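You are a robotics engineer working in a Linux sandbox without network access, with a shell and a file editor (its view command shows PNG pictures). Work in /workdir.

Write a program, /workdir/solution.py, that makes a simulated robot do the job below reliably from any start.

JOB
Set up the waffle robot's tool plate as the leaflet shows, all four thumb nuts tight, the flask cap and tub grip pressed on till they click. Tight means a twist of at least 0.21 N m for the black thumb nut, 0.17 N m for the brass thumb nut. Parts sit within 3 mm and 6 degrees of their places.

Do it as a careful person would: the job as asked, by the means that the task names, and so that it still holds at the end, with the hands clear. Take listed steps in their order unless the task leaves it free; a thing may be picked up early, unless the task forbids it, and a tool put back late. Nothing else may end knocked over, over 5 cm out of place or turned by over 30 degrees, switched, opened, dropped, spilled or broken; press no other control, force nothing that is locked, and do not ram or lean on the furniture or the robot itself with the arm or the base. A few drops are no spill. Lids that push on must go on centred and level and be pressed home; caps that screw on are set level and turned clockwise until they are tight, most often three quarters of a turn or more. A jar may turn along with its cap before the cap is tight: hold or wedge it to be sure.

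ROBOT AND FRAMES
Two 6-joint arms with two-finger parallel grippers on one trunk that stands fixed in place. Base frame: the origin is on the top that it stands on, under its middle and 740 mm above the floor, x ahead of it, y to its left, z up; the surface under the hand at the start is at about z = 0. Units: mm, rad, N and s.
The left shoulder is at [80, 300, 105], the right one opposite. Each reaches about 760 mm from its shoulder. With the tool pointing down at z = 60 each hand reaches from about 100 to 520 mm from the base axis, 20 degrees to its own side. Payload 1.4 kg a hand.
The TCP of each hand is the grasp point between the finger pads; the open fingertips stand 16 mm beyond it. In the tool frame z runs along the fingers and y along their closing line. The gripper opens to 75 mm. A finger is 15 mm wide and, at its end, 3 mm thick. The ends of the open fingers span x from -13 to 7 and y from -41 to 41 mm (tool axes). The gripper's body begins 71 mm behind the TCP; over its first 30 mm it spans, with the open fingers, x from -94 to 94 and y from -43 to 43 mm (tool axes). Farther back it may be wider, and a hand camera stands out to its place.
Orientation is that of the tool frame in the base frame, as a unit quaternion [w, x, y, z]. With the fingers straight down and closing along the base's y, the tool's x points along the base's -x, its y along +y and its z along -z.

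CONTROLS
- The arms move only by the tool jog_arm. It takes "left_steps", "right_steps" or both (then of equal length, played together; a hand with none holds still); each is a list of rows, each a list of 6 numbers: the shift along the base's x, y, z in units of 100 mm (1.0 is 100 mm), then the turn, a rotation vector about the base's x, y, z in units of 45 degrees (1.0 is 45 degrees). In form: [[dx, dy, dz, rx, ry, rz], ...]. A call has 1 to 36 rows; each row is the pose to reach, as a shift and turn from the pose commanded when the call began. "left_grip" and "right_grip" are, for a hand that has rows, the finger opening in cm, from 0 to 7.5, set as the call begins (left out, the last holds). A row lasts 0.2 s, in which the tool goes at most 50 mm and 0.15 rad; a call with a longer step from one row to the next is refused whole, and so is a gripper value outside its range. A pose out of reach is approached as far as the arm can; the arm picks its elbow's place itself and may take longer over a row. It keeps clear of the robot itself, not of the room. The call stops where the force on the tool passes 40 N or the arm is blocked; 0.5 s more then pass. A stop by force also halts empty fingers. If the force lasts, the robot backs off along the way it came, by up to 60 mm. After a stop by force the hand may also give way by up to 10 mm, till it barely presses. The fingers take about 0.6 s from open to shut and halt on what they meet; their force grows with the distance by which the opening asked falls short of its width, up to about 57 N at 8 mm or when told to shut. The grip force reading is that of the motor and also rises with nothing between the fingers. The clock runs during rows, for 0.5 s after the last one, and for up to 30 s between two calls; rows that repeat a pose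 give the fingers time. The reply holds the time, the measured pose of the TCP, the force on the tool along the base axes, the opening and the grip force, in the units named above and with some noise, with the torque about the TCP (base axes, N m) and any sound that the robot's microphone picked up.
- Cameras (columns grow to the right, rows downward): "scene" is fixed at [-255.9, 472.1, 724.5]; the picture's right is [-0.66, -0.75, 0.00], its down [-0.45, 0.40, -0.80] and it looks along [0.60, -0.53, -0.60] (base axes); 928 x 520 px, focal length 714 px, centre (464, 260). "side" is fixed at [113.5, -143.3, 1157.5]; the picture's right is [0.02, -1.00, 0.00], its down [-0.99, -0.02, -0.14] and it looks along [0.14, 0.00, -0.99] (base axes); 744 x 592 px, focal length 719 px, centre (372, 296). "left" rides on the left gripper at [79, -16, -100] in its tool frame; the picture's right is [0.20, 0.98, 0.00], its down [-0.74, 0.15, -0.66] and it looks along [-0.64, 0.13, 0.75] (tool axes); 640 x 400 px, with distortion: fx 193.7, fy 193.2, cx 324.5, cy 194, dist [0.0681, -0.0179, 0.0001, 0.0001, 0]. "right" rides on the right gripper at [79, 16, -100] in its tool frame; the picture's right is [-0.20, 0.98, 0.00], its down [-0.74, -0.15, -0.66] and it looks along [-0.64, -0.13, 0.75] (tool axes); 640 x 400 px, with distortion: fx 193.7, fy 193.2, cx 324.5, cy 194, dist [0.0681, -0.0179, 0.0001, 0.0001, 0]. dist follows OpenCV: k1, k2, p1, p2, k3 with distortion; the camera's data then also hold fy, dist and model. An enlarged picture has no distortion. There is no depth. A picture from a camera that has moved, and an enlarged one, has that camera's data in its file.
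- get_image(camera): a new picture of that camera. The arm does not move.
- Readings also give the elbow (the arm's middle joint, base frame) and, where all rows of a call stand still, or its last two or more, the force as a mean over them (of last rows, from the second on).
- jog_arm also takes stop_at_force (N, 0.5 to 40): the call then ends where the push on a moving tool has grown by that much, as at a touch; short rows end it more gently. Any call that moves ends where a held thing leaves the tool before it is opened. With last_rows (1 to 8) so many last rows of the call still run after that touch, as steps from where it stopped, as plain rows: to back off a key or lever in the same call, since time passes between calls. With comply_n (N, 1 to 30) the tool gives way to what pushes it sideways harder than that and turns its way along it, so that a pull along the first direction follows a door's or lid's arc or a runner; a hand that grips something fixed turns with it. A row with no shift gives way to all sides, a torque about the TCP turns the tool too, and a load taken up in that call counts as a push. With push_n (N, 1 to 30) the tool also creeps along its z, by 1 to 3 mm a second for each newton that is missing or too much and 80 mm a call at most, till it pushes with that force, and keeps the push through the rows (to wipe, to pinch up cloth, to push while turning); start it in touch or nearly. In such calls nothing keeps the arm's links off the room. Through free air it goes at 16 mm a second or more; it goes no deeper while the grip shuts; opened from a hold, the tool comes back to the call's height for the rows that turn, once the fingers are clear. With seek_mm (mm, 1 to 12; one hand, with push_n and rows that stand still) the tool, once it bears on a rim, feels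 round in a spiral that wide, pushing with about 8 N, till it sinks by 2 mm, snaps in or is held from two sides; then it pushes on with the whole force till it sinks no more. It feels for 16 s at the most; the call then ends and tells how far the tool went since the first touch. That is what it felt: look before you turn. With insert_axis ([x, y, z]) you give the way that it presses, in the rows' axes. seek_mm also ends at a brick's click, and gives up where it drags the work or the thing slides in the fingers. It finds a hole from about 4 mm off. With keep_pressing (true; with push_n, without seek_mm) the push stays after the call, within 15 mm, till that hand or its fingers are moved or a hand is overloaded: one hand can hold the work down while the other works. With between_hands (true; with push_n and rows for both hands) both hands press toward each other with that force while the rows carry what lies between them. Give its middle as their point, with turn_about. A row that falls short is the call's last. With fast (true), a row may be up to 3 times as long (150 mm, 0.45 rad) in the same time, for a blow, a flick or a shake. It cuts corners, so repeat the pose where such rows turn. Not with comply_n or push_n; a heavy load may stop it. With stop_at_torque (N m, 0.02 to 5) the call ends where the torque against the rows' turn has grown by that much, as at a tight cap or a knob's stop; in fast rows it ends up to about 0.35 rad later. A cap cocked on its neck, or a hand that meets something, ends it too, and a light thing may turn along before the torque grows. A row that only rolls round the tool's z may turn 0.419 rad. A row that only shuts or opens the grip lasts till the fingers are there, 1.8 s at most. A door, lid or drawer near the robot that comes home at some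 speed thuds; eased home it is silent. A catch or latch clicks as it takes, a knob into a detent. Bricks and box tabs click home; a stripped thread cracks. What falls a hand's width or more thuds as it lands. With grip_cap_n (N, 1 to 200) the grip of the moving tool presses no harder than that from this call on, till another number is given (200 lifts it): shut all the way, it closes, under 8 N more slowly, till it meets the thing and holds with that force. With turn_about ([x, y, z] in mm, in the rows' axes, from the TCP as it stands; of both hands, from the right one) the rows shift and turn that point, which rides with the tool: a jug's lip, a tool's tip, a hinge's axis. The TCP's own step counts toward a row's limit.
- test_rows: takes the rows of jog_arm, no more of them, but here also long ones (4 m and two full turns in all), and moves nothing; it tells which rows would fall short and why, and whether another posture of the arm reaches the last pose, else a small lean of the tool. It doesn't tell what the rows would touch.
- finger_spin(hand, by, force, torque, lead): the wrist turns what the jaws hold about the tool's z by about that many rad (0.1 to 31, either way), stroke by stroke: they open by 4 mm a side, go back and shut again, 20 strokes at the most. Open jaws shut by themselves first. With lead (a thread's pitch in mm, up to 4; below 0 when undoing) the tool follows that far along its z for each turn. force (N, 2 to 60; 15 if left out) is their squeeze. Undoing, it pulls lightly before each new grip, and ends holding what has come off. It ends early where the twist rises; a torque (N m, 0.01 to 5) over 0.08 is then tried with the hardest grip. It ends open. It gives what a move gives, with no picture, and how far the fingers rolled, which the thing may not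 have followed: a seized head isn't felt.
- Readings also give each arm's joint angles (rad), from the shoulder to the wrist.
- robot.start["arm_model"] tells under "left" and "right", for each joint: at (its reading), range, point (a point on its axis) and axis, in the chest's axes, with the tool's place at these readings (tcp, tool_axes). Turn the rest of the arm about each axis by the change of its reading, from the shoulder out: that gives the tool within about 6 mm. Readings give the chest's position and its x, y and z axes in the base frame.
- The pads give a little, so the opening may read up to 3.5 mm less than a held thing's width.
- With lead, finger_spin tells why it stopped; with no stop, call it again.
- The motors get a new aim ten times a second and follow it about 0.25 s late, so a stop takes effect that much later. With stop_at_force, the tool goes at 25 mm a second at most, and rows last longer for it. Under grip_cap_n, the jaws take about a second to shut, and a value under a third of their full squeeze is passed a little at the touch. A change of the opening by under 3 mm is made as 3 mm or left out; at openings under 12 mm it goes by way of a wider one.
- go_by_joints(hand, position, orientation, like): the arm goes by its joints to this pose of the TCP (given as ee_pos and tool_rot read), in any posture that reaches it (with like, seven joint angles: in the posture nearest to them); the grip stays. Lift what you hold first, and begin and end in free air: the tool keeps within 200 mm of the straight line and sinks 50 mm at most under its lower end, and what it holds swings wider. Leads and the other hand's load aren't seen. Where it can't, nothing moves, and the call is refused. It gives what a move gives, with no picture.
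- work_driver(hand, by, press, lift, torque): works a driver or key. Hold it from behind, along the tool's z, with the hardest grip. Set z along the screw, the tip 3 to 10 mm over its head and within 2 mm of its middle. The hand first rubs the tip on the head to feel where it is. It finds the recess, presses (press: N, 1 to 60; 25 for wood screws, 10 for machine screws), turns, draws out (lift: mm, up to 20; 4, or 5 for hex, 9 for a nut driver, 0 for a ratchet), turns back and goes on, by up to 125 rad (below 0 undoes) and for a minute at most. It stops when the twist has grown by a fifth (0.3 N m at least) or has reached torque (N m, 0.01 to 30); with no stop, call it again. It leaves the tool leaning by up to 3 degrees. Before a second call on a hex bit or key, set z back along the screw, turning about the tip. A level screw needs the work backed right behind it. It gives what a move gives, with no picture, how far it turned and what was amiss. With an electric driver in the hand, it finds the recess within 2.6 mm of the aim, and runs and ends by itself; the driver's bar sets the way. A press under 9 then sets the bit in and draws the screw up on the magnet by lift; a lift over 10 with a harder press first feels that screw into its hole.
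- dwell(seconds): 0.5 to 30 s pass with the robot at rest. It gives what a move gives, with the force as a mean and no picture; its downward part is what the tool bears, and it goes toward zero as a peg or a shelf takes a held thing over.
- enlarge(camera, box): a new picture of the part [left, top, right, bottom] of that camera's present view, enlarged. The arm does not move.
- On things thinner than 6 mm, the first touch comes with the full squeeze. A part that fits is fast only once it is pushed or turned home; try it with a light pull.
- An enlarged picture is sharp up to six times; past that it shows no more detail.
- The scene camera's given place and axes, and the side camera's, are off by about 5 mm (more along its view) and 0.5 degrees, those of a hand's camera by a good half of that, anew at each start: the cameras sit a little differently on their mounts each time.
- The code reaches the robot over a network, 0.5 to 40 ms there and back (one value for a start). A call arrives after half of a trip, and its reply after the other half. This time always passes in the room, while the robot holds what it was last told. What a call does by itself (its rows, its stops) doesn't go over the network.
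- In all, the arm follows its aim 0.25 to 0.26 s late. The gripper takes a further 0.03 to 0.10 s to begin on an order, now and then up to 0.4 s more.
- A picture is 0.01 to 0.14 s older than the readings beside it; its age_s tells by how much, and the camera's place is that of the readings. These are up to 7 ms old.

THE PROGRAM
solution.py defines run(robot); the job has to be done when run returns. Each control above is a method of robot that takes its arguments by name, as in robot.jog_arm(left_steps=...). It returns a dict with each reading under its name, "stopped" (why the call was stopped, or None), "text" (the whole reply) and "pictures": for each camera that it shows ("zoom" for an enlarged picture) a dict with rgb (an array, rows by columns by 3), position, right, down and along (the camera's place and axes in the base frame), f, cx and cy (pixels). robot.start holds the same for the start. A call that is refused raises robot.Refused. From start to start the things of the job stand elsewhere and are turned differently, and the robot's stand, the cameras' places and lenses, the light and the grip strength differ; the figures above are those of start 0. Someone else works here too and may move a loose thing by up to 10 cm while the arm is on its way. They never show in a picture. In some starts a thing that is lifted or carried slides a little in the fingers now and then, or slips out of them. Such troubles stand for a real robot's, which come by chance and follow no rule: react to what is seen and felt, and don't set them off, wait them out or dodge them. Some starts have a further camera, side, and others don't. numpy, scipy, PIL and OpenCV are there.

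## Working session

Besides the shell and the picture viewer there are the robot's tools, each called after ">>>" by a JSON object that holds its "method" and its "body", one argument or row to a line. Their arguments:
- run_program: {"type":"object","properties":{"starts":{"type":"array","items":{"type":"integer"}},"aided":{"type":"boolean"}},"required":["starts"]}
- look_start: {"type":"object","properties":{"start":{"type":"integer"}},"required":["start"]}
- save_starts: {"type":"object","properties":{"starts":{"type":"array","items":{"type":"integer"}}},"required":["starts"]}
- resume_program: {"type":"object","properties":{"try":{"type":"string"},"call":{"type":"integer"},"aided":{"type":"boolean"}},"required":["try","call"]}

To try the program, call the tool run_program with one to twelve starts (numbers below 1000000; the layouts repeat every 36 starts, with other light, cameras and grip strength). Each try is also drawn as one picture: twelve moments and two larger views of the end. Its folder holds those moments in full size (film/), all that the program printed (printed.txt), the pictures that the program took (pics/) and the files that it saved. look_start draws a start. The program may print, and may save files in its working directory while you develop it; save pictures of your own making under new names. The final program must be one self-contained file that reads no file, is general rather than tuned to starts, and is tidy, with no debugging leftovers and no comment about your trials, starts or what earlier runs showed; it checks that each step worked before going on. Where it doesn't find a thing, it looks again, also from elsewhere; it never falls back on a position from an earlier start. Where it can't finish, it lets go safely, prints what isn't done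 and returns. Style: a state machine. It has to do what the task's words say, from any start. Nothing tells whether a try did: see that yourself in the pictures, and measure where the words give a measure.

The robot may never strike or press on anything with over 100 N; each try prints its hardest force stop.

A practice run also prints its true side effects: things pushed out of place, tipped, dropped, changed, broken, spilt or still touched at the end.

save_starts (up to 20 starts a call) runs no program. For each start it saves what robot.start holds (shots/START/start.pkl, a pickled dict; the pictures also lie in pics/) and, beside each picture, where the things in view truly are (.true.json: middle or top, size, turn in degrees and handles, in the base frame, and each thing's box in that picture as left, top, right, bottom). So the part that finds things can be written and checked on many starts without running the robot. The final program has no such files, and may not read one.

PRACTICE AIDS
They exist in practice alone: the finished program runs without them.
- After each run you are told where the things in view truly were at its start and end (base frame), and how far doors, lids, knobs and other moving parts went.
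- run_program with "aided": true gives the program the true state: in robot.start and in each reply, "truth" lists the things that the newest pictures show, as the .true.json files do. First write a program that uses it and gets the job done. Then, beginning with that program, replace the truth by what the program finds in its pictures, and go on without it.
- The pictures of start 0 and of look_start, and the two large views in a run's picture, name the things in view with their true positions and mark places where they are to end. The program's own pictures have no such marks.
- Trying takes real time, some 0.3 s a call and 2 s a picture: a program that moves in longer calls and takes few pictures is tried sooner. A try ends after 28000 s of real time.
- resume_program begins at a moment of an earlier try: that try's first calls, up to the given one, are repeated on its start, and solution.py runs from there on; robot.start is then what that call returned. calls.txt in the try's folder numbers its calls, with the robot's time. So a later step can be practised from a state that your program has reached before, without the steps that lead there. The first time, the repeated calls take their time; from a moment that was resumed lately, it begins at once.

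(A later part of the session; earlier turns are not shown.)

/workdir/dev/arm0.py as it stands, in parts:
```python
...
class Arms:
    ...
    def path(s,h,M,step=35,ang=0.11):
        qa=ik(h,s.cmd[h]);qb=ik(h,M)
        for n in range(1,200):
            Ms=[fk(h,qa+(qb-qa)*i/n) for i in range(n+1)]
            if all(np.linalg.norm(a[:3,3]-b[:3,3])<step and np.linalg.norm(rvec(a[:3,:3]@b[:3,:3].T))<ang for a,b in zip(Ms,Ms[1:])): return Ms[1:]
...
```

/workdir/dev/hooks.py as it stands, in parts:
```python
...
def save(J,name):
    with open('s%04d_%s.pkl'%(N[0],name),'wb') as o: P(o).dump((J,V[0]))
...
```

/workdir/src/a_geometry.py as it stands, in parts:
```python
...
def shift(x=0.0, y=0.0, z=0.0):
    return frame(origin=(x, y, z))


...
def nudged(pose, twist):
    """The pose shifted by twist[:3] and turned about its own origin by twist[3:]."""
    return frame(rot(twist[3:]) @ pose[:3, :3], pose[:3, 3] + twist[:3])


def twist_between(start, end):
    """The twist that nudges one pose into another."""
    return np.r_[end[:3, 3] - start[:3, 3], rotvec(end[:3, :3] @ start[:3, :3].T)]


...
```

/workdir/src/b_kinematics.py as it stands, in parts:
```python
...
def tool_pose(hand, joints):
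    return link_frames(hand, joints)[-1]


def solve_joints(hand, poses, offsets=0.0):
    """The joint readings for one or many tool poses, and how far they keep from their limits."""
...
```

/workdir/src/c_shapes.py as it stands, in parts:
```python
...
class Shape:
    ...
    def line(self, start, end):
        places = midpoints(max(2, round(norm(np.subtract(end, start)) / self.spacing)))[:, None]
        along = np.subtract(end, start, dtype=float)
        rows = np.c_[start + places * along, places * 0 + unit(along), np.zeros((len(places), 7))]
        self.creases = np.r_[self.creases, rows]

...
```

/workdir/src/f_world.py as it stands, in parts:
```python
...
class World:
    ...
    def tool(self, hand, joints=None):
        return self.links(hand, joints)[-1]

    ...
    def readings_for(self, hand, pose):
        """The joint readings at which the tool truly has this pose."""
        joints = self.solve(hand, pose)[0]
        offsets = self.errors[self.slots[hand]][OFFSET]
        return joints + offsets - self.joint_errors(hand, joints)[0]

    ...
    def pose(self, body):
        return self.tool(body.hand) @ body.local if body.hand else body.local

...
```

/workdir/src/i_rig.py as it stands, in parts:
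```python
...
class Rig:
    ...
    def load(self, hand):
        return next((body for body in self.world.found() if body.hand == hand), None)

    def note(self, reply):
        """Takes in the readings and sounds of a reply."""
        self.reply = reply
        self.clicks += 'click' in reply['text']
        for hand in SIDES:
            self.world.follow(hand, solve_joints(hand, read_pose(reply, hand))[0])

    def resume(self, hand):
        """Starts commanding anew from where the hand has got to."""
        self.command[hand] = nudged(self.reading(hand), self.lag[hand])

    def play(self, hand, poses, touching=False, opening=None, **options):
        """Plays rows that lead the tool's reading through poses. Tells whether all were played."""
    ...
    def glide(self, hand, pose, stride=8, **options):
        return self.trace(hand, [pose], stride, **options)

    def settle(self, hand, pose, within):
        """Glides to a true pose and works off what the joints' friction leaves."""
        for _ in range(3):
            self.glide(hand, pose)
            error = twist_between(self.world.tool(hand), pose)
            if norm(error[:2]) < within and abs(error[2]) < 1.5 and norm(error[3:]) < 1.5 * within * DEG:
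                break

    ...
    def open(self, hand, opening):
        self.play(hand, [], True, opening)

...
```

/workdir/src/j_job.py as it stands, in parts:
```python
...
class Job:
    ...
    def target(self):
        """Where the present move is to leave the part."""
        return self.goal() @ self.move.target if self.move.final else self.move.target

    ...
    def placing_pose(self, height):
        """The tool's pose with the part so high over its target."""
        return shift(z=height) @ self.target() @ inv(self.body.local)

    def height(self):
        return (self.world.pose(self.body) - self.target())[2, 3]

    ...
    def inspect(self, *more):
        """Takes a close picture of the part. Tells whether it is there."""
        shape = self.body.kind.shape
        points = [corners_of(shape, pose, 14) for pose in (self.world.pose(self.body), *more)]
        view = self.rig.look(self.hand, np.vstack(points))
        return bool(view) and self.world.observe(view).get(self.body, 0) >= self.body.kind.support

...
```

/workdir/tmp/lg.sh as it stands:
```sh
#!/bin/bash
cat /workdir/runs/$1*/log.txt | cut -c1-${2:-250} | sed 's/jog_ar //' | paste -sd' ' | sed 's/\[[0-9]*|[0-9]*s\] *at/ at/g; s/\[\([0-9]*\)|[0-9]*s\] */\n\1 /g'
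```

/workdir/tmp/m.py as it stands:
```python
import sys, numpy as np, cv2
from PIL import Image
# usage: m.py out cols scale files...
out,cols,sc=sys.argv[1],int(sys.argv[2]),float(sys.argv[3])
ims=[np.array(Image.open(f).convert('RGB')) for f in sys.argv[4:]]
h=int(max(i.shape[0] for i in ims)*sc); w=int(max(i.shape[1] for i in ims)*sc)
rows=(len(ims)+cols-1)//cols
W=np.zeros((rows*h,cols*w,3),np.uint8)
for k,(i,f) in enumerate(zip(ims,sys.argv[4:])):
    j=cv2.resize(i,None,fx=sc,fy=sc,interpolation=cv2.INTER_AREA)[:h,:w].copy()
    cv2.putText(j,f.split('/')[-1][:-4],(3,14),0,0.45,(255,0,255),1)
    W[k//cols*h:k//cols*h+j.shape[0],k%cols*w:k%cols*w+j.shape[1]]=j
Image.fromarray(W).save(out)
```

```bash
cd /workdir; for s in 0 6; do echo == $s; tmp/lg.sh 016_start$s 220 | sed -n '/CHOOSE/,$p' | cut -c1-200; done
```

```text
== 0
51 CHOOSE tub cradle try 0 missing [] 
51 APPROACH cradle right w58 tilt 0 skew 0 at [242 -410 -0] -> [336 -461 0] 
52 r 12 [3.8 137.8 -213.5]  -> [283.5 -403.5 51.0] F [1 -2 1] M [-0.01 0.03 0.04] gap 75.0 0.1   t63 
53 r 1 [0.0 0.0 0.0] {'right_grip': 7.2} -> [283.3 -403.5 51.0] F [2 0 -0] M [0.00 0.03 0.02] gap 72.0 0.1   t64 
54 view 9 right cradle 0.92 
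55 r 3 [2.3 0.9 -21.8]  -> [286.0 -402.7 30.1] F [-1 0 3] M [0.00 0.08 0.02] gap 72.0 0.1   t65 
56 view 10 right cradle 0.91 
56 GRASP  
57 r 1 [0.0 0.5 -7.1]  -> [285.4 -402.3 22.7] F [-3 0 1] M [-0.02 0.03 -0.01] gap 72.0 0.0   t66 
58 r 1 [0.6 0.1 -3.7]  -> [285.6 -401.8 18.7] F [-4 1 0] M [0.00 0.04 -0.04] gap 72.0 0.1   t67 
59 r 1 [0.0 0.0 0.0] {'grip_cap_n': 200.0, 'right_grip': 0.0} -> [285.9 -401.4 18.4] F [-3 0 -0] M [0.00 0.05 0.01] gap 57.2 56.5   t68 
60 r 1 [-0.1 0.8 7.4]  -> [287.9 -401.4 24.8] F [-4 1 -1] M [-0.05 -0.06 -0.05] gap 57.2 56.9   t69 
61 view 11 right cradle 0.93 
61 held err [-92.4 51.6 6.7][-0.0 0.4 -71.5] slide [-0.5 -0.4 -0.6][0.3 -0.3 -0.3] 
61 CARRY  
62 r 18 [54.5 -16.1 7.5]  -> [340.9 -415.5 33.4] F [0 -1 2] M [0.02 0.01 -0.08] gap 57.2 56.6   t73 
63 view 12 right plate 0.88 cradle 0.94 
63 held err [-1.8 2.1 13.8][0.6 0.2 -0.6] slide [-0.4 -0.4 -0.7][0.2 -0.3 -0.4] 
63 SET_DOWN  
64 r 2 [1.3 -1.8 -10.2]  -> [342.0 -417.0 22.6] F [-2 1 1] M [0.05 -0.01 0.00] gap 57.2 56.9   t74 
65 r 2 [0.2 -0.3 -3.9]  -> [342.4 -417.7 19.5] F [-0 0 3] M [-0.01 0.08 0.02] gap 57.2 56.4   t75 
65 RELEASE [0.3 -0.4 0.3][-0.1 -0.1 0.1] 
66 r 1 [0.0 0.0 0.0] {'right_grip': 6.3} -> [342.1 -418.1 19.1] F [-2 0 0] M [-0.01 0.04 -0.04] gap 63.2 0.0   t76 
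67 r 4 [-0.0 -0.8 28.3]  -> [342.5 -418.8 45.6] F [0 -1 -2] M [0.02 -0.03 -0.04] gap 63.2 0.0   t78 
68 view 13 right plate 0.98 cradle 0.90 
68 CHOOSE tub cradle try 1 missing [] 
68 APPROACH cradle right w30 tilt 0 skew 0 at [337 -461 0] -> final 
69 r 28 [12.7 48.3 -0.7]  -> [355.4 -371.0 46.3] F [-3 2 -0] M [0.01 0.00 0.08] gap 63.2 0.0   t84 
70 r 1 [0.0 0.0 0.0] {'right_grip': 4.4} -> [355.4 -370.9 46.3] F [2 -1 0] M [-0.03 0.03 0.07] gap 44.2 0.1   t85 
71 view 14 right stand 1.00 plate 1.00 cradle 0.96 
72 r 3 [-0.4 -0.1 -21.3]  -> [354.7 -370.7 25.9] F [-0 1 2] M [0.01 0.07 0.02] gap 44.2 0.1   t86 
73 view 15 right cradle 0.91 plate 1.00 
73 GRASP  
74 r 1 [0.4 -0.7 -6.9]  -> [354.6 -371.8 19.6] F [-1 1 1] M [0.01 0.03 -0.03] gap 44.2 0.1   t87 
75 r 1 [0.5 0.5 -4.7]  -> [355.6 -371.3 14.5] F [-3 1 1] M [0.04 0.01 0.02] gap 44.2 0.1   t88 
76 r 1 [0.0 0.0 0.0] {'grip_cap_n': 200.0, 'right_grip': 0.0} -> [355.7 -371.7 14.0] F [-4 1 1] M [0.05 -0.02 -0.01] gap 29.2 56.8   t89 
77 r 1 [0.7 -0.3 7.0]  -> [356.1 -371.7 18.8] F [2 -1 -3] M [0.04 -0.01 0.01] gap 29.2 56.6   t90 
78 view 16 right plate 1.00 cradle 0.87 
78 held err [-4.2 -260.4 -7.0][-0.6 0.4 -100.3] slide [0.8 0.4 -1.3][0.0 -0.2 -0.3] 
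78 CARRY  
79 r 22 [-104.5 170.5 44.2]  -> [251.6 -202.3 64.9] F [0 -0 1] M [-0.01 0.11 -0.04] gap 29.2 56.6   t95 
80 view 17 right plate 0.87 body 0.92 cradle 0.80 
80 held err [0.9 -2.3 36.5][-0.1 -0.2 -0.5] slide [0.7 0.4 -1.3][-0.0 -0.5 -0.3] 
80 ALIGN  
81 r 2 [-1.1 1.3 -11.6]  -> [250.2 -200.7 53.4] F [1 -0 0] M [0.01 0.11 0.01] gap 29.2 56.5   t96 
82 r 1 [0.4 -0.4 -0.2]  -> [250.9 -200.9 52.5] F [2 1 0] M [-0.08 0.06 -0.01] gap 29.2 56.7   t97 
83 view 18 right plate 0.86 cradle 0.80 
83 held err [0.3 0.6 23.7][-0.1 -0.1 0.3] slide [0.6 0.4 -1.4][-0.1 -0.6 -0.3] 
84 r 1 [-0.0 -0.3 1.0]  -> [251.3 -201.5 52.9] F [1 1 -2] M [-0.06 0.04 -0.03] gap 29.2 56.6   t98 
85 r 1 [-0.4 0.3 0.6]  -> [251.1 -201.0 53.3] F [-1 -0 -3] M [-0.02 0.03 -0.04] gap 29.2 56.6   t99 
86 view 19 right plate 0.85 cradle 0.83 
86 held err [0.2 0.7 24.6][0.5 -0.1 -0.0] slide [0.6 0.4 -1.5][-0.2 -0.6 -0.3] 
87 r 1 [-0.2 -0.8 0.3]  -> [251.0 -201.0 54.1] F [3 1 -1] M [0.03 0.02 0.04] gap 29.2 56.5   t100 
88 r 1 [-0.1 -0.7 -0.5]  -> [251.0 -201.5 53.4] F [-3 -1 -2] M [0.01 0.04 0.00] gap 29.2 56.5   t100 
89 view 20 right plate 0.84 cradle 0.80 
89 held err [0.3 -0.1 24.5][0.2 -0.1 -0.1] slide [0.6 0.4 -1.5][-0.2 -0.6 -0.3] 
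89 INSERT [0.3 -0.1 24.5][0.2 -0.1 -0.1] 
90 r 3 [-0.4 -0.2 -6.3]  -> [249.4 -202.2 49.5] F [-1 -0 4] M [0.03 0.05 -0.06] gap 29.2 57.1   t102 
91 r 4 [0.0 0.1 -8.0]  -> [247.1 -202.6 47.1] F [2 -0 24] M [0.06 0.10 -0.06] gap 29.2 57.4   t103 
92 r 25 [-0.0 -0.0 4.7]  -> [248.5 -201.9 48.9] F [0 -1 13] M [0.05 0.07 -0.04] gap 29.2 56.9   t108 
93 r 2 [0.0 0.0 0.2]  -> [248.6 -202.1 49.0] F [-0 0 12] M [-0.02 0.06 -0.07] gap 29.2 56.7   t109 
94 r 23 [-0.0 -0.0 2.1]  -> [247.3 -202.1 49.2] F [2 2 9] M [-0.02 0.13 -0.03] gap 29.2 57.3   t114 
95 r 2 [-0.0 0.0 -1.8]  -> [247.2 -202.0 48.8] F [-1 -0 15] M [0.00 0.00 -0.06] gap 29.2 56.6   t115 
96 view 21 right plate 0.86 cradle 0.84 
96 held err [-3.4 -0.6 18.7][0.3 0.9 -0.5] slide [0.6 0.4 -1.5][-0.3 -0.6 -0.3] 
96 GIVE_UP 
== 6
53 CHOOSE tub cradle try 0 missing [] 
53 APPROACH cradle left w30 tilt 0 skew 0 at [207 -176 -0] -> final 
54 r 20 [-83.3 3.0 41.2]  -> [196.2 -537.9 304.2] F [0 0 -3] M [-0.04 0.00 0.01] gap 75.0 0.0   t69 
55 l 36 [-79.8 -718.9 -251.9]  -> [117.8 -179.8 53.1] F [2 -5 2] M [0.04 0.00 -0.05] gap 75.0 0.0   t76 
56 l 1 [0.0 0.0 0.0] {'left_grip': 4.4} -> [118.3 -180.4 52.8] F [-2 7 -1] M [-0.02 -0.02 0.01] gap 44.0 0.1   t77 
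57 view 9 left plate 0.92 tub 0.95 cradle 0.91 
58 l 3 [-3.6 -0.5 -15.9]  -> [115.5 -180.0 35.2] F [-1 7 -2] M [0.01 -0.05 -0.01] gap 44.0 0.1   t79 
59 view 10 left cradle 0.91 plate 0.95 
59 GRASP  
60 l 1 [-2.0 -1.2 -3.2]  -> [113.4 -181.5 31.2] F [4 -10 1] M [0.05 -0.06 0.01] gap 44.0 0.1   t80 
61 l 1 [0.1 0.2 -3.2]  -> [113.2 -181.0 29.0] F [2 -6 1] M [0.07 -0.03 0.01] gap 44.0 0.0   t80 
62 l 1 [0.0 0.0 0.0] {'grip_cap_n': 200.0, 'left_grip': 0.0} -> [113.3 -180.9 28.2] F [2 -8 0] M [0.10 -0.01 0.04] gap 29.1 49.9   t82 
63 l 2 [-0.1 0.8 8.2]  -> [113.1 -180.7 35.4] F [-0 1 -2] M [0.00 0.00 0.01] gap 29.1 49.8   t83 
64 view 11 left plate 1.00 tub 0.94 cradle 0.90 
64 held err [-129.6 -170.6 -4.9][-0.4 -0.1 -1.1] slide [-0.7 0.2 -0.4][-0.0 -0.4 -0.0] 
64 CARRY  
65 l 17 [131.8 172.9 29.3]  -> [243.3 -7.6 67.1] F [1 -2 0] M [0.05 0.05 0.07] gap 29.1 50.0   t87 
66 view 12 left plate 0.92 pull 0.96 holder 1.00 cradle 0.91 
66 held err [-2.3 0.8 31.9][0.6 0.8 0.2] slide [-0.5 0.1 -0.5][-0.0 -0.4 -0.0] 
66 ALIGN  
67 l 2 [2.1 -0.1 -8.5]  -> [245.1 -7.9 57.9] F [4 -4 -0] M [0.04 0.08 -0.01] gap 29.1 49.9   t88 
68 view 13 left plate 0.49 pull 0.93 holder 1.00 cradle 0.92 
68 held err [-0.4 -1.2 24.0][-0.0 0.0 -0.3] slide [-0.4 0.1 -0.5][-0.1 -0.3 -0.0] 
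69 l 1 [0.1 0.7 0.0]  -> [244.9 -7.3 57.3] F [4 -5 -0] M [0.01 0.07 0.01] gap 29.1 49.8   t89 
70 view 14 left plate 0.49 pull 0.97 holder 1.00 cradle 0.93 
70 held err [-0.3 -0.2 23.8][-0.1 0.0 -0.3] slide [-0.4 0.1 -0.6][-0.1 -0.4 -0.0] 
70 INSERT [-0.3 -0.2 23.8][-0.1 0.0 -0.3] 
71 l 2 [0.3 0.1 -5.9]  -> [245.8 -7.2 51.4] F [2 -3 0] M [0.03 0.11 0.00] gap 29.1 50.1   t90 
72 l 3 [-0.0 -0.2 -8.0]  -> [245.5 -7.2 45.1] F [0 -2 1] M [0.02 0.06 -0.05] gap 29.1 50.3   t91 
73 l 4 [-0.1 -0.1 -8.0]  -> [246.1 -7.4 38.1] F [0 0 2] M [0.03 0.07 0.02] gap 29.1 50.1   t93 
74 l 23 [0.0 -0.0 1.4]  -> [245.9 -8.1 38.3] F [-3 3 -2] M [-0.03 -0.01 0.01] gap 29.1 50.0   t98 
75 l 3 [-0.0 -0.1 -4.9]  -> [245.3 -8.1 34.4] F [-1 1 1] M [0.00 0.11 -0.05] gap 29.1 50.1   t99 
76 l 23 [0.0 -0.0 1.2]  -> [245.1 -8.6 34.5] F [-3 5 -2] M [-0.04 0.06 0.03] gap 29.1 50.1   t104 
77 l 1 [-0.0 -0.0 -1.2]  -> [245.6 -8.2 34.4] F [-1 0 1] M [-0.02 0.09 0.01] gap 29.1 49.9   t105 
78 view 15 left plate 0.80 cradle 0.93 
78 held err [0.7 1.5 0.9][-0.5 -0.3 1.0] slide [-0.4 0.2 -0.7][-0.1 -0.4 -0.1] 
78 GIVE_UP 
```

```bash
cd /workdir; cat > tmp/x1.py <<'E'
rig,w,hand=J.rig,J.world,J.hand
rng=np.random.default_rng(1)
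base=J.placing_pose(45)
rig.glide(hand,base)
c0=rig.command[hand].copy();rig.lag[hand]=np.zeros(6)
D=[]
def cmd(p,n=1):
    rig.play(hand,[p]*n,touching=True)
    D.append((solve_joints(hand,p)[0],w.joints[hand].copy(),np.r_[rig.reply[hand+'_force'],rig.reply[hand+'_moment']],n))
for ax in (2,0,1):
    for v in (1,2,3,4,5,6,5,4,3,2,1,0,-1,-2,-1,0):
        t=np.zeros(6);t[ax]=v;cmd(nudged(c0,t))
for i in range(6): cmd(c0,1+i%2*4)
for i in range(40):
    t=rng.normal(size=6)*np.r_[3,3,3,DEG,DEG,DEG];cmd(nudged(c0,t))
pickle.dump((hand,D),open('/workdir/tmp/fr_%s.pkl'%hand,'wb'))
E
cat > dev/cfg.json <<'E'
{"keep":1,"resume":"016_start0/s0080_align.pkl","script":"/workdir/tmp/x1.py"}
E
```

```text
(no output)
```

>>> {"method": "resume_program", "body": {
  "try": "016_start0",
  "call": 80
}}

```text
start 0: the program ran to its end; ended at 167 s after 95 calls; force stops 0; side effects: waffle cradle is still touched; picture: runs/017_start0/film.png
truly, at the start (base frame, mm): fork dock middle [314.0, 127.0, 6.0], turned 166.0 degrees; flask holder middle [141.0, -54.0, 18.0], turned -163.0 degrees; tub cradle middle [271.0, -405.0, 8.0], turned 98.0 degrees; fork body middle [505.0, -20.0, 23.0], turned 155.0 degrees; fork skewer middle [426.0, 231.0, 6.0], turned -14.0 degrees; fork skewer middle [514.0, 221.0, 6.0], turned -39.0 degrees; fork clamp middle [475.0, 112.0, 8.0], turned -95.0 degrees; small flask middle [545.0, -540.0, 46.0], turned 49.0 degrees; small batter tub middle [212.0, -540.0, 23.0], turned -19.0 degrees; corded pull block middle [476.0, -190.0, 16.0], turned -13.0 degrees; oil brush middle [542.0, -457.0, 36.0], turned -129.0 degrees; black thumb nut middle [479.0, 48.0, 8.0], turned -101.0 degrees; black thumb nut middle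 [216.0, 111.0, 8.0], turned 154.0 degrees; black thumb nut middle [158.0, -241.0, 8.0], turned -20.0 degrees; brass thumb nut middle [507.0, -111.0, 8.0], turned -60.0 degrees; flask cap middle [437.0, -118.0, 9.0], turned -78.0 degrees
truly, at the end (base frame, mm): fork dock middle [314.0, 127.0, 6.0], turned 166.0 degrees; flask holder middle [141.0, -54.0, 18.0], turned -163.0 degrees; tub cradle middle [315.0, -201.0, 62.0], turned -91.0 degrees; fork body middle [505.0, -20.0, 23.0], turned 155.0 degrees; fork skewer middle [426.0, 231.0, 6.0], turned -14.0 degrees; fork skewer middle [514.0, 221.0, 6.0], turned -39.0 degrees; fork clamp middle [475.0, 112.0, 8.0], turned -95.0 degrees; small flask middle [545.0, -540.0, 46.0], turned 49.0 degrees; small batter tub middle [212.0, -540.0, 23.0], turned -19.0 degrees; corded pull block middle [476.0, -190.0, 16.0], turned -13.0 degrees; oil brush middle [542.0, -457.0, 36.0], turned -129.0 degrees; black thumb nut middle [479.0, 48.0, 8.0], turned -101.0 degrees; black thumb nut middle [216.0, 111.0, 8.0], turned 154.0 degrees; black thumb nut middle [158.0, -241.0, 8.0], turned -20.0 degrees; brass thumb nut middle [507.0, -111.0, 8.0], turned -60.0 degrees; flask cap middle [437.0, -118.0, 9.0], turned -78.0 degrees
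```

```bash
cd /workdir; cat > dev/cfg.json <<'E'
{"keep":1,"resume":"016_start6/s0066_align.pkl","script":"/workdir/tmp/x1.py"}
E
```

```text
(no output)
```

>>> {"method": "resume_program", "body": {
  "try": "016_start6",
  "call": 66
}}

```text
start 6: the program ran to its end; ended at 159 s after 95 calls; force stops 0; side effects: waffle cradle is still touched; picture: runs/018_start6/film.png
truly, at the start (base frame, mm): fork dock middle [144.0, 447.0, 6.0], turned -61.0 degrees; flask holder middle [374.0, 295.0, 18.0], turned -99.0 degrees; tub cradle middle [188.0, -171.0, 8.0], turned -91.0 degrees; fork body middle [246.0, 315.0, 23.0], turned -111.0 degrees; fork skewer middle [477.0, 19.0, 6.0], turned -175.0 degrees; fork skewer middle [399.0, 397.0, 6.0], turned -91.0 degrees; fork clamp middle [525.0, 453.0, 8.0], turned -28.0 degrees; small flask middle [305.0, -401.0, 46.0], turned -87.0 degrees; small batter tub middle [284.0, -260.0, 23.0], turned -81.0 degrees; corded pull block middle [363.0, -168.0, 16.0], turned -152.0 degrees; oil brush middle [425.0, -137.0, 36.0], turned -177.0 degrees; black thumb nut middle [251.0, 518.0, 8.0], turned -35.0 degrees; black thumb nut middle [181.0, 69.0, 8.0], turned -6.0 degrees; black thumb nut middle [524.0, 241.0, 8.0], turned 42.0 degrees; brass thumb nut middle [477.0, -205.0, 8.0], turned -40.0 degrees; flask cap middle [492.0, 189.0, 9.0], turned 4.0 degrees
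truly, at the end (base frame, mm): fork dock middle [144.0, 447.0, 6.0], turned -61.0 degrees; flask holder middle [374.0, 295.0, 18.0], turned -99.0 degrees; tub cradle middle [313.0, -2.0, 63.0], turned -92.0 degrees; fork body middle [246.0, 315.0, 23.0], turned -111.0 degrees; fork skewer middle [477.0, 19.0, 6.0], turned -175.0 degrees; fork skewer middle [399.0, 397.0, 6.0], turned -91.0 degrees; fork clamp middle [525.0, 453.0, 8.0], turned -28.0 degrees; small flask middle [305.0, -401.0, 46.0], turned -87.0 degrees; small batter tub middle [284.0, -260.0, 23.0], turned -81.0 degrees; corded pull block middle [363.0, -168.0, 16.0], turned -152.0 degrees; oil brush middle [425.0, -137.0, 36.0], turned -177.0 degrees; black thumb nut middle [251.0, 518.0, 8.0], turned -35.0 degrees; black thumb nut middle [181.0, 69.0, 8.0], turned -6.0 degrees; black thumb nut middle [524.0, 241.0, 8.0], turned 42.0 degrees; brass thumb nut middle [477.0, -205.0, 8.0], turned -40.0 degrees; flask cap middle [492.0, 189.0, 9.0], turned 4.0 degrees
```

```bash
cd /workdir; cat > tmp/fr.py <<'E'
import sys,pickle;sys.path[:0]=['src','dev']
from h_planner import *
from PIL import Image,ImageDraw
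im=Image.new('RGB',(1500,1080),'white');d=ImageDraw.Draw(im)
for col,h in enumerate(('right','left')):
    hand,D=pickle.load(open('tmp/fr_%s.pkl'%h,'rb'))
    C=np.array([x[0] for x in D])/DEG;Q=np.array([x[1] for x in D])/DEG
    print(h,C[0].round(0),'mean lag',(C-Q).mean(0).round(2),'sd',(C-Q).std(0).round(2))
    for j in range(6):
        m=(C-Q)[:,j].mean()
        for S,c in ((C[:,j]-m,'blue'),(Q[:,j],'red')):
            P=[(col*750+10+i*7.7,90+180*j-(s-Q[0,j])*60) for i,s in enumerate(S)]
            d.line(P,fill=c)
im.save('tmp/fr.png')
E
python3 tmp/fr.py
```

```text
right [ 24.  -2.  28. -25.  -2. -27.] mean lag [ 0.   -0.23  0.1  -0.18  0.03  0.1 ] sd [0.1  0.16 0.15 0.18 0.15 0.3 ]
left [-53.  24.  -4. -22.  -1.  50.] mean lag [-0.07  0.05 -0.21  0.06  0.28  0.02] sd [0.08 0.21 0.21 0.25 0.19 0.2 ]
```

View /workdir/tmp/fr.png

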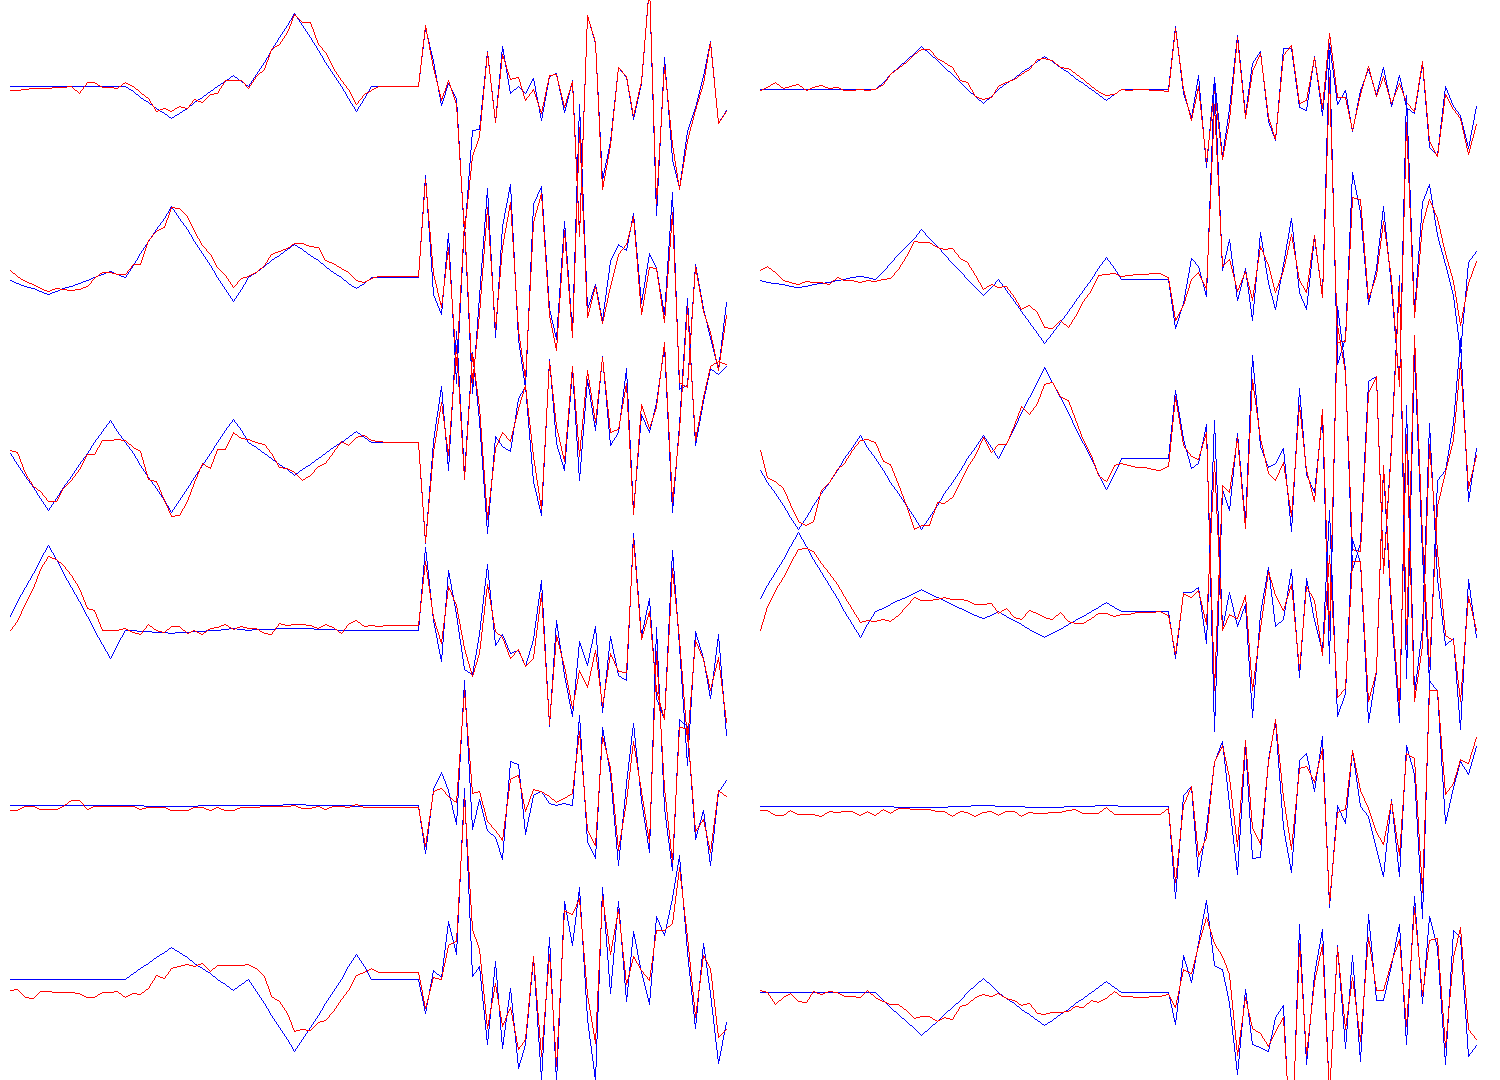

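```bash
cd /workdir; cat > tmp/x1.py <<'E'
rig,w,hand=J.rig,J.world,J.hand
rng=np.random.default_rng(1)
base=J.placing_pose(45)
def err(p): return tw(twist_between(p,w.tool(hand)))
def runup(pose,size=0.6):
    q=w.readings_for(hand,pose);up=w.readings_for(hand,shift(z=5)@pose)-q
    back=np.where(abs(up)>0.03*DEG,np.sign(up),1)*np.maximum(abs(up),size*DEG)
    rig.play(hand,[tool_pose(hand,q+back*k) for k in (1,1,0.6,0.25,0)])
    return f(twist_between(pose,tool_pose(hand,q+back)@inv(tool_pose(hand,q))@pose)[:3])
for i in range(6):
    p=nudged(base,rng.normal(size=6)*np.r_[15,15,1,2*DEG,2*DEG,12*DEG])
    rig.glide(hand,shift(z=10)@p,15)
    s=[]
    for k in range(3):
        b=runup(p);s.append(err(p))
    for z in (3,6,12):
        rig.glide(hand,shift(z=-z)@p,3,touching=True);s.append(err(shift(z=-z)@p))
    log('RES',b,*s)
E
cat > dev/cfg.json <<'E'
{"keep":1,"resume":"016_start6/s0066_align.pkl","script":"/workdir/tmp/x1.py"}
E
```

```text
(no output)
```

>>> {"method": "resume_program", "body": {
  "try": "016_start6",
  "call": 66
}}

```text
start 6: the program ran to its end; ended at 139 s after 42 calls; force stops 0; side effects: waffle cradle is still touched; picture: runs/019_start6/film.png
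truly, at the start (base frame, mm): fork dock middle [144.0, 447.0, 6.0], turned -61.0 degrees; flask holder middle [374.0, 295.0, 18.0], turned -99.0 degrees; tub cradle middle [188.0, -171.0, 8.0], turned -91.0 degrees; fork body middle [246.0, 315.0, 23.0], turned -111.0 degrees; fork skewer middle [477.0, 19.0, 6.0], turned -175.0 degrees; fork skewer middle [399.0, 397.0, 6.0], turned -91.0 degrees; fork clamp middle [525.0, 453.0, 8.0], turned -28.0 degrees; small flask middle [305.0, -401.0, 46.0], turned -87.0 degrees; small batter tub middle [284.0, -260.0, 23.0], turned -81.0 degrees; corded pull block middle [363.0, -168.0, 16.0], turned -152.0 degrees; oil brush middle [425.0, -137.0, 36.0], turned -177.0 degrees; black thumb nut middle [251.0, 518.0, 8.0], turned -35.0 degrees; black thumb nut middle [181.0, 69.0, 8.0], turned -6.0 degrees; black thumb nut middle [524.0, 241.0, 8.0], turned 42.0 degrees; brass thumb nut middle [477.0, -205.0, 8.0], turned -40.0 degrees; flask cap middle [492.0, 189.0, 9.0], turned 4.0 degrees
truly, at the end (base frame, mm): fork dock middle [144.0, 447.0, 6.0], turned -61.0 degrees; flask holder middle [374.0, 295.0, 18.0], turned -99.0 degrees; tub cradle middle [346.0, -7.0, 54.0], turned -82.0 degrees; fork body middle [246.0, 315.0, 23.0], turned -111.0 degrees; fork skewer middle [477.0, 19.0, 6.0], turned -175.0 degrees; fork skewer middle [399.0, 397.0, 6.0], turned -91.0 degrees; fork clamp middle [525.0, 453.0, 8.0], turned -28.0 degrees; small flask middle [305.0, -401.0, 46.0], turned -87.0 degrees; small batter tub middle [284.0, -260.0, 23.0], turned -81.0 degrees; corded pull block middle [363.0, -168.0, 16.0], turned -152.0 degrees; oil brush middle [425.0, -137.0, 36.0], turned -177.0 degrees; black thumb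 nut middle [251.0, 518.0, 8.0], turned -35.0 degrees; black thumb nut middle [181.0, 69.0, 8.0], turned -6.0 degrees; black thumb nut middle [524.0, 241.0, 8.0], turned 42.0 degrees; brass thumb nut middle [477.0, -205.0, 8.0], turned -40.0 degrees; flask cap middle [492.0, 189.0, 9.0], turned 4.0 degrees
```

```bash
cd /workdir; cat > dev/cfg.json <<'E'
{"keep":1,"resume":"016_start0/s0080_align.pkl","script":"/workdir/tmp/x1.py"}
E
```

```text
(no output)
```

>>> {"method": "resume_program", "body": {
  "try": "016_start0",
  "call": 80
}}

```text
start 0: the program ran to its end; ended at 147 s after 42 calls; force stops 0; side effects: waffle cradle is still touched; picture: runs/020_start0/film.png
truly, at the start (base frame, mm): fork dock middle [314.0, 127.0, 6.0], turned 166.0 degrees; flask holder middle [141.0, -54.0, 18.0], turned -163.0 degrees; tub cradle middle [271.0, -405.0, 8.0], turned 98.0 degrees; fork body middle [505.0, -20.0, 23.0], turned 155.0 degrees; fork skewer middle [426.0, 231.0, 6.0], turned -14.0 degrees; fork skewer middle [514.0, 221.0, 6.0], turned -39.0 degrees; fork clamp middle [475.0, 112.0, 8.0], turned -95.0 degrees; small flask middle [545.0, -540.0, 46.0], turned 49.0 degrees; small batter tub middle [212.0, -540.0, 23.0], turned -19.0 degrees; corded pull block middle [476.0, -190.0, 16.0], turned -13.0 degrees; oil brush middle [542.0, -457.0, 36.0], turned -129.0 degrees; black thumb nut middle [479.0, 48.0, 8.0], turned -101.0 degrees; black thumb nut middle [216.0, 111.0, 8.0], turned 154.0 degrees; black thumb nut middle [158.0, -241.0, 8.0], turned -20.0 degrees; brass thumb nut middle [507.0, -111.0, 8.0], turned -60.0 degrees; flask cap middle [437.0, -118.0, 9.0], turned -78.0 degrees
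truly, at the end (base frame, mm): fork dock middle [314.0, 127.0, 6.0], turned 166.0 degrees; flask holder middle [141.0, -54.0, 18.0], turned -163.0 degrees; tub cradle middle [345.0, -207.0, 51.0], turned -82.0 degrees; fork body middle [505.0, -20.0, 23.0], turned 155.0 degrees; fork skewer middle [426.0, 231.0, 6.0], turned -14.0 degrees; fork skewer middle [514.0, 221.0, 6.0], turned -39.0 degrees; fork clamp middle [475.0, 112.0, 8.0], turned -95.0 degrees; small flask middle [545.0, -540.0, 46.0], turned 49.0 degrees; small batter tub middle [212.0, -540.0, 23.0], turned -19.0 degrees; corded pull block middle [476.0, -190.0, 16.0], turned -13.0 degrees; oil brush middle [542.0, -457.0, 36.0], turned -129.0 degrees; black thumb nut middle [479.0, 48.0, 8.0], turned -101.0 degrees; black thumb nut middle [216.0, 111.0, 8.0], turned 154.0 degrees; black thumb nut middle [158.0, -241.0, 8.0], turned -20.0 degrees; brass thumb nut middle [507.0, -111.0, 8.0], turned -60.0 degrees; flask cap middle [437.0, -118.0, 9.0], turned -78.0 degrees
```

```bash
cd /workdir; grep -h RES runs/019*/log.txt runs/020*/log.txt | sed 's/\]\[[^]]*\]/]/g' | cut -d' ' -f3-
```

```text
[4.5 2.5 7.1] [-0.9 0.4 3.2] [0.7 0.3 -0.1] [-0.6 0.0 0.0] [-0.2 -0.2 0.3] [-0.0 -0.2 0.7] [0.2 0.3 -0.0]
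[4.6 2.3 7.2] [0.4 0.4 3.0] [-0.2 -0.0 -0.3] [0.7 -0.0 0.9] [-0.1 -0.7 -0.9] [-0.6 0.4 -1.4] [-0.6 -0.2 -0.6]
[4.7 2.2 7.4] [-0.0 1.0 0.2] [1.2 0.5 0.3] [-0.8 -0.5 1.0] [0.2 -0.0 -1.5] [0.1 -0.5 -0.7] [-0.1 0.0 -0.7]
[4.7 2.2 7.1] [0.0 1.9 3.0] [-0.4 -0.9 -0.2] [0.3 0.3 1.0] [-0.1 0.4 -1.2] [-0.4 -0.1 -0.5] [0.0 0.3 -0.7]
[5.0 1.8 7.4] [0.7 1.7 1.5] [1.0 -0.4 0.3] [-0.6 -0.2 -0.4] [-0.6 0.5 -0.1] [-1.0 -0.2 0.5] [-0.5 0.4 0.0]
[4.5 3.2 0.6] [1.8 1.6 -0.4] [-0.4 0.0 0.5] [0.1 0.3 -0.2] [0.4 -0.7 1.2] [0.1 -0.1 0.4] [0.1 -0.4 1.5]
[-1.8 3.2 6.4] [-0.7 -0.4 1.7] [-0.4 0.1 -0.3] [0.2 -0.2 0.3] [0.1 -0.4 0.2] [0.4 -0.4 0.3] [-0.7 -0.4 0.3]
[-1.8 3.0 6.4] [-0.8 -0.7 1.5] [-0.7 0.1 -0.0] [-0.7 0.5 -0.5] [0.4 -0.1 -0.0] [0.6 -0.3 0.8] [0.8 0.0 0.9]
[-1.6 3.0 6.4] [-1.3 1.3 1.6] [0.8 0.1 0.5] [-0.8 -1.0 0.4] [0.4 0.2 0.1] [1.0 0.1 0.5] [0.3 0.2 -0.1]
[-1.6 3.0 6.2] [-0.9 -0.7 1.5] [0.2 0.0 -0.2] [-0.1 0.6 -0.7] [-0.5 -0.5 0.6] [0.4 -0.3 1.0] [0.1 -0.3 1.1]
[-1.3 2.7 6.1] [-1.8 -0.4 0.5] [0.9 -1.0 0.1] [-0.3 -0.1 -0.1] [-0.4 0.2 0.7] [-0.2 1.0 0.5] [-0.3 0.9 0.3]
[-1.2 3.5 6.5] [-0.6 -1.0 1.2] [-0.0 0.9 0.2] [-0.1 -0.4 -0.5] [-0.2 0.0 0.1] [0.6 -0.3 0.6] [-0.0 0.1 0.2]
```

```bash
cd /workdir; python3 tmp/m.py tmp/m.png 2 1.3 runs/016_start0/v017.jpg runs/016_start0/v020.jpg runs/016_start0/v021.jpg runs/016_start6/v013.jpg
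```

```text
(no output)
```

View /workdir/tmp/m.png

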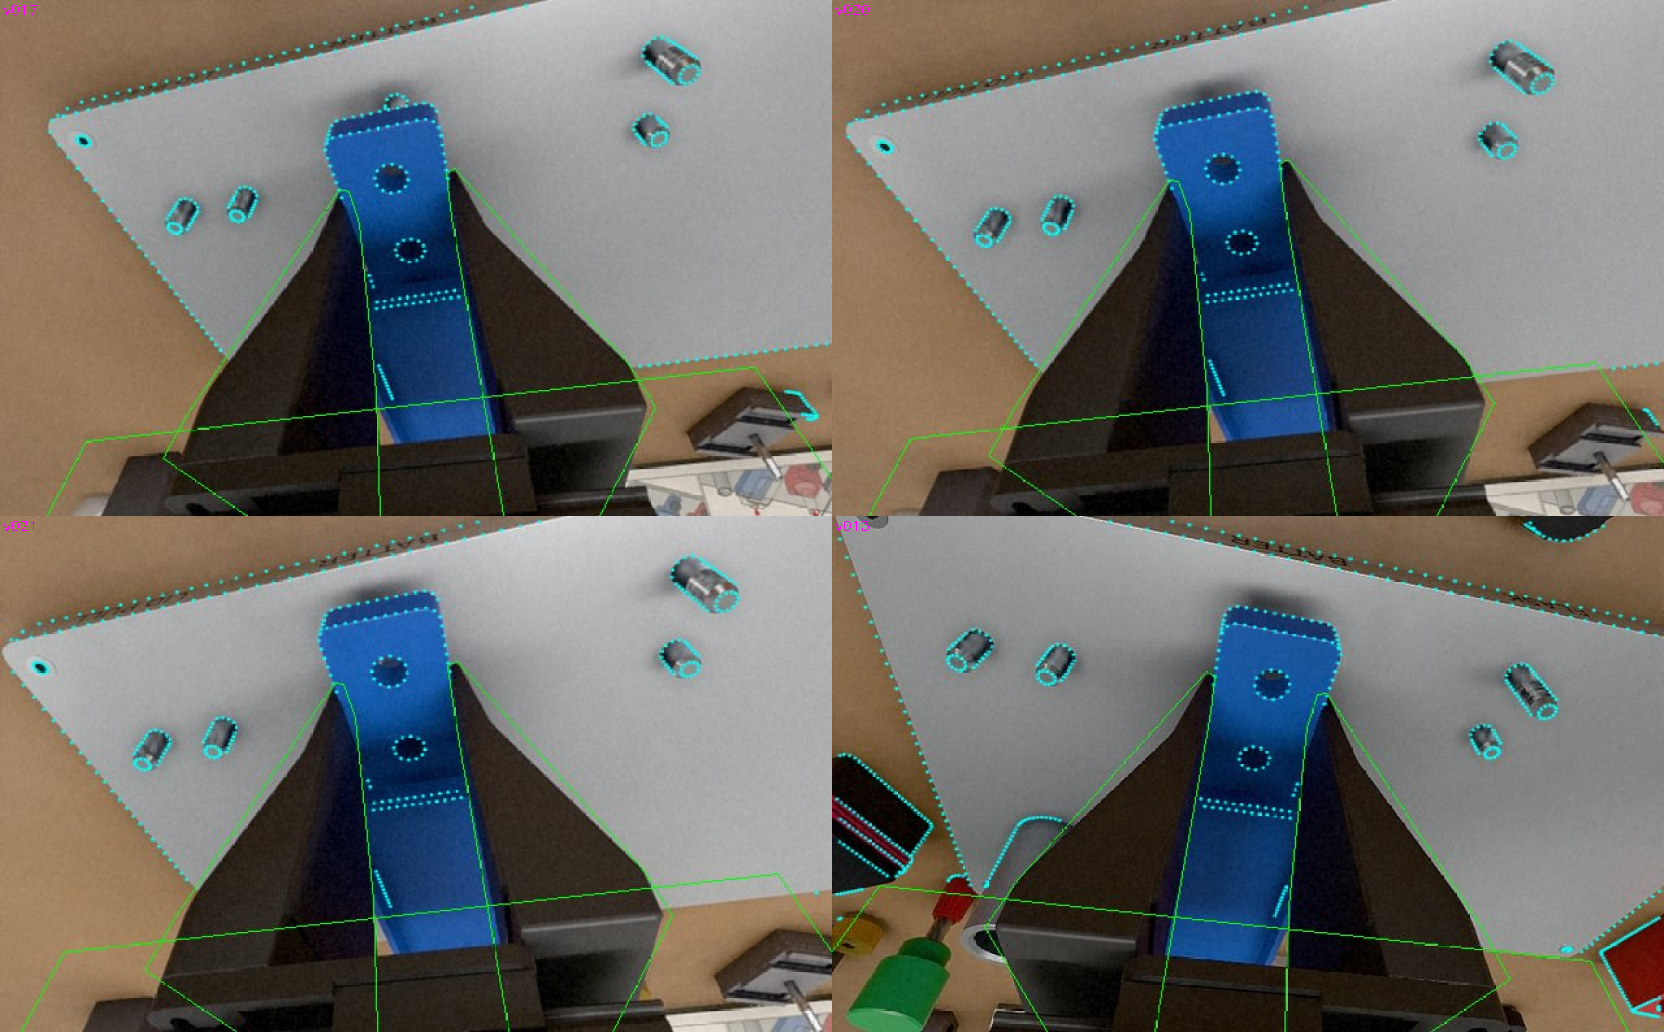

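```bash
cd /workdir; cat > tmp/x1.py <<'E'
rig,w,hand=J.rig,J.world,J.hand
def err(): log('err',tw(twist_between(J.target(),w.pose(J.body))))
for off in ((-2.5,0),(0,2.5),(0,0),(2,-2)):
    rig.settle(hand,shift(*off)@J.placing_pose(25),0.5);err()
    rig.note(R.jog_arm(**{hand+'_steps':[[0]*6]*2},push_n=8,seek_mm=3.5,insert_axis=[0,0,-1]));rig.resume(hand)
    log(rig.reply['stopped'],rig.reply['text'][-500:].split('chest axes')[-1]);err()
    J.inspect(J.target())
    rig.glide(hand,J.placing_pose(J.height()),touching=True)
    rig.glide(hand,J.placing_pose(30),touching=True)
E
cat > dev/cfg.json <<'E'
{"keep":1,"resume":"016_start0/s0080_align.pkl","script":"/workdir/tmp/x1.py"}
E
```

```text
(no output)
```

>>> {"method": "resume_program", "body": {
  "try": "016_start0",
  "call": 80
}}

```text
start 0: the program ran to its end; ended at 184 s after 28 calls; force stops 0; side effects: waffle cradle is still touched; picture: runs/021_start0/film.png
truly, at the start (base frame, mm): fork dock middle [314.0, 127.0, 6.0], turned 166.0 degrees; flask holder middle [141.0, -54.0, 18.0], turned -163.0 degrees; tub cradle middle [271.0, -405.0, 8.0], turned 98.0 degrees; fork body middle [505.0, -20.0, 23.0], turned 155.0 degrees; fork skewer middle [426.0, 231.0, 6.0], turned -14.0 degrees; fork skewer middle [514.0, 221.0, 6.0], turned -39.0 degrees; fork clamp middle [475.0, 112.0, 8.0], turned -95.0 degrees; small flask middle [545.0, -540.0, 46.0], turned 49.0 degrees; small batter tub middle [212.0, -540.0, 23.0], turned -19.0 degrees; corded pull block middle [476.0, -190.0, 16.0], turned -13.0 degrees; oil brush middle [542.0, -457.0, 36.0], turned -129.0 degrees; black thumb nut middle [479.0, 48.0, 8.0], turned -101.0 degrees; black thumb nut middle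 [216.0, 111.0, 8.0], turned 154.0 degrees; black thumb nut middle [158.0, -241.0, 8.0], turned -20.0 degrees; brass thumb nut middle [507.0, -111.0, 8.0], turned -60.0 degrees; flask cap middle [437.0, -118.0, 9.0], turned -78.0 degrees
truly, at the end (base frame, mm): fork dock middle [314.0, 127.0, 6.0], turned 166.0 degrees; flask holder middle [141.0, -54.0, 18.0], turned -163.0 degrees; tub cradle middle [323.0, -205.0, 47.0], turned -90.0 degrees; fork body middle [505.0, -20.0, 23.0], turned 155.0 degrees; fork skewer middle [426.0, 231.0, 6.0], turned -14.0 degrees; fork skewer middle [514.0, 221.0, 6.0], turned -39.0 degrees; fork clamp middle [475.0, 112.0, 8.0], turned -95.0 degrees; small flask middle [545.0, -540.0, 46.0], turned 49.0 degrees; small batter tub middle [212.0, -540.0, 23.0], turned -19.0 degrees; corded pull block middle [476.0, -190.0, 16.0], turned -13.0 degrees; oil brush middle [542.0, -457.0, 36.0], turned -129.0 degrees; black thumb nut middle [479.0, 48.0, 8.0], turned -101.0 degrees; black thumb nut middle [216.0, 111.0, 8.0], turned 154.0 degrees; black thumb nut middle [158.0, -241.0, 8.0], turned -20.0 degrees; brass thumb nut middle [507.0, -111.0, 8.0], turned -60.0 degrees; flask cap middle [437.0, -118.0, 9.0], turned -78.0 degrees
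```

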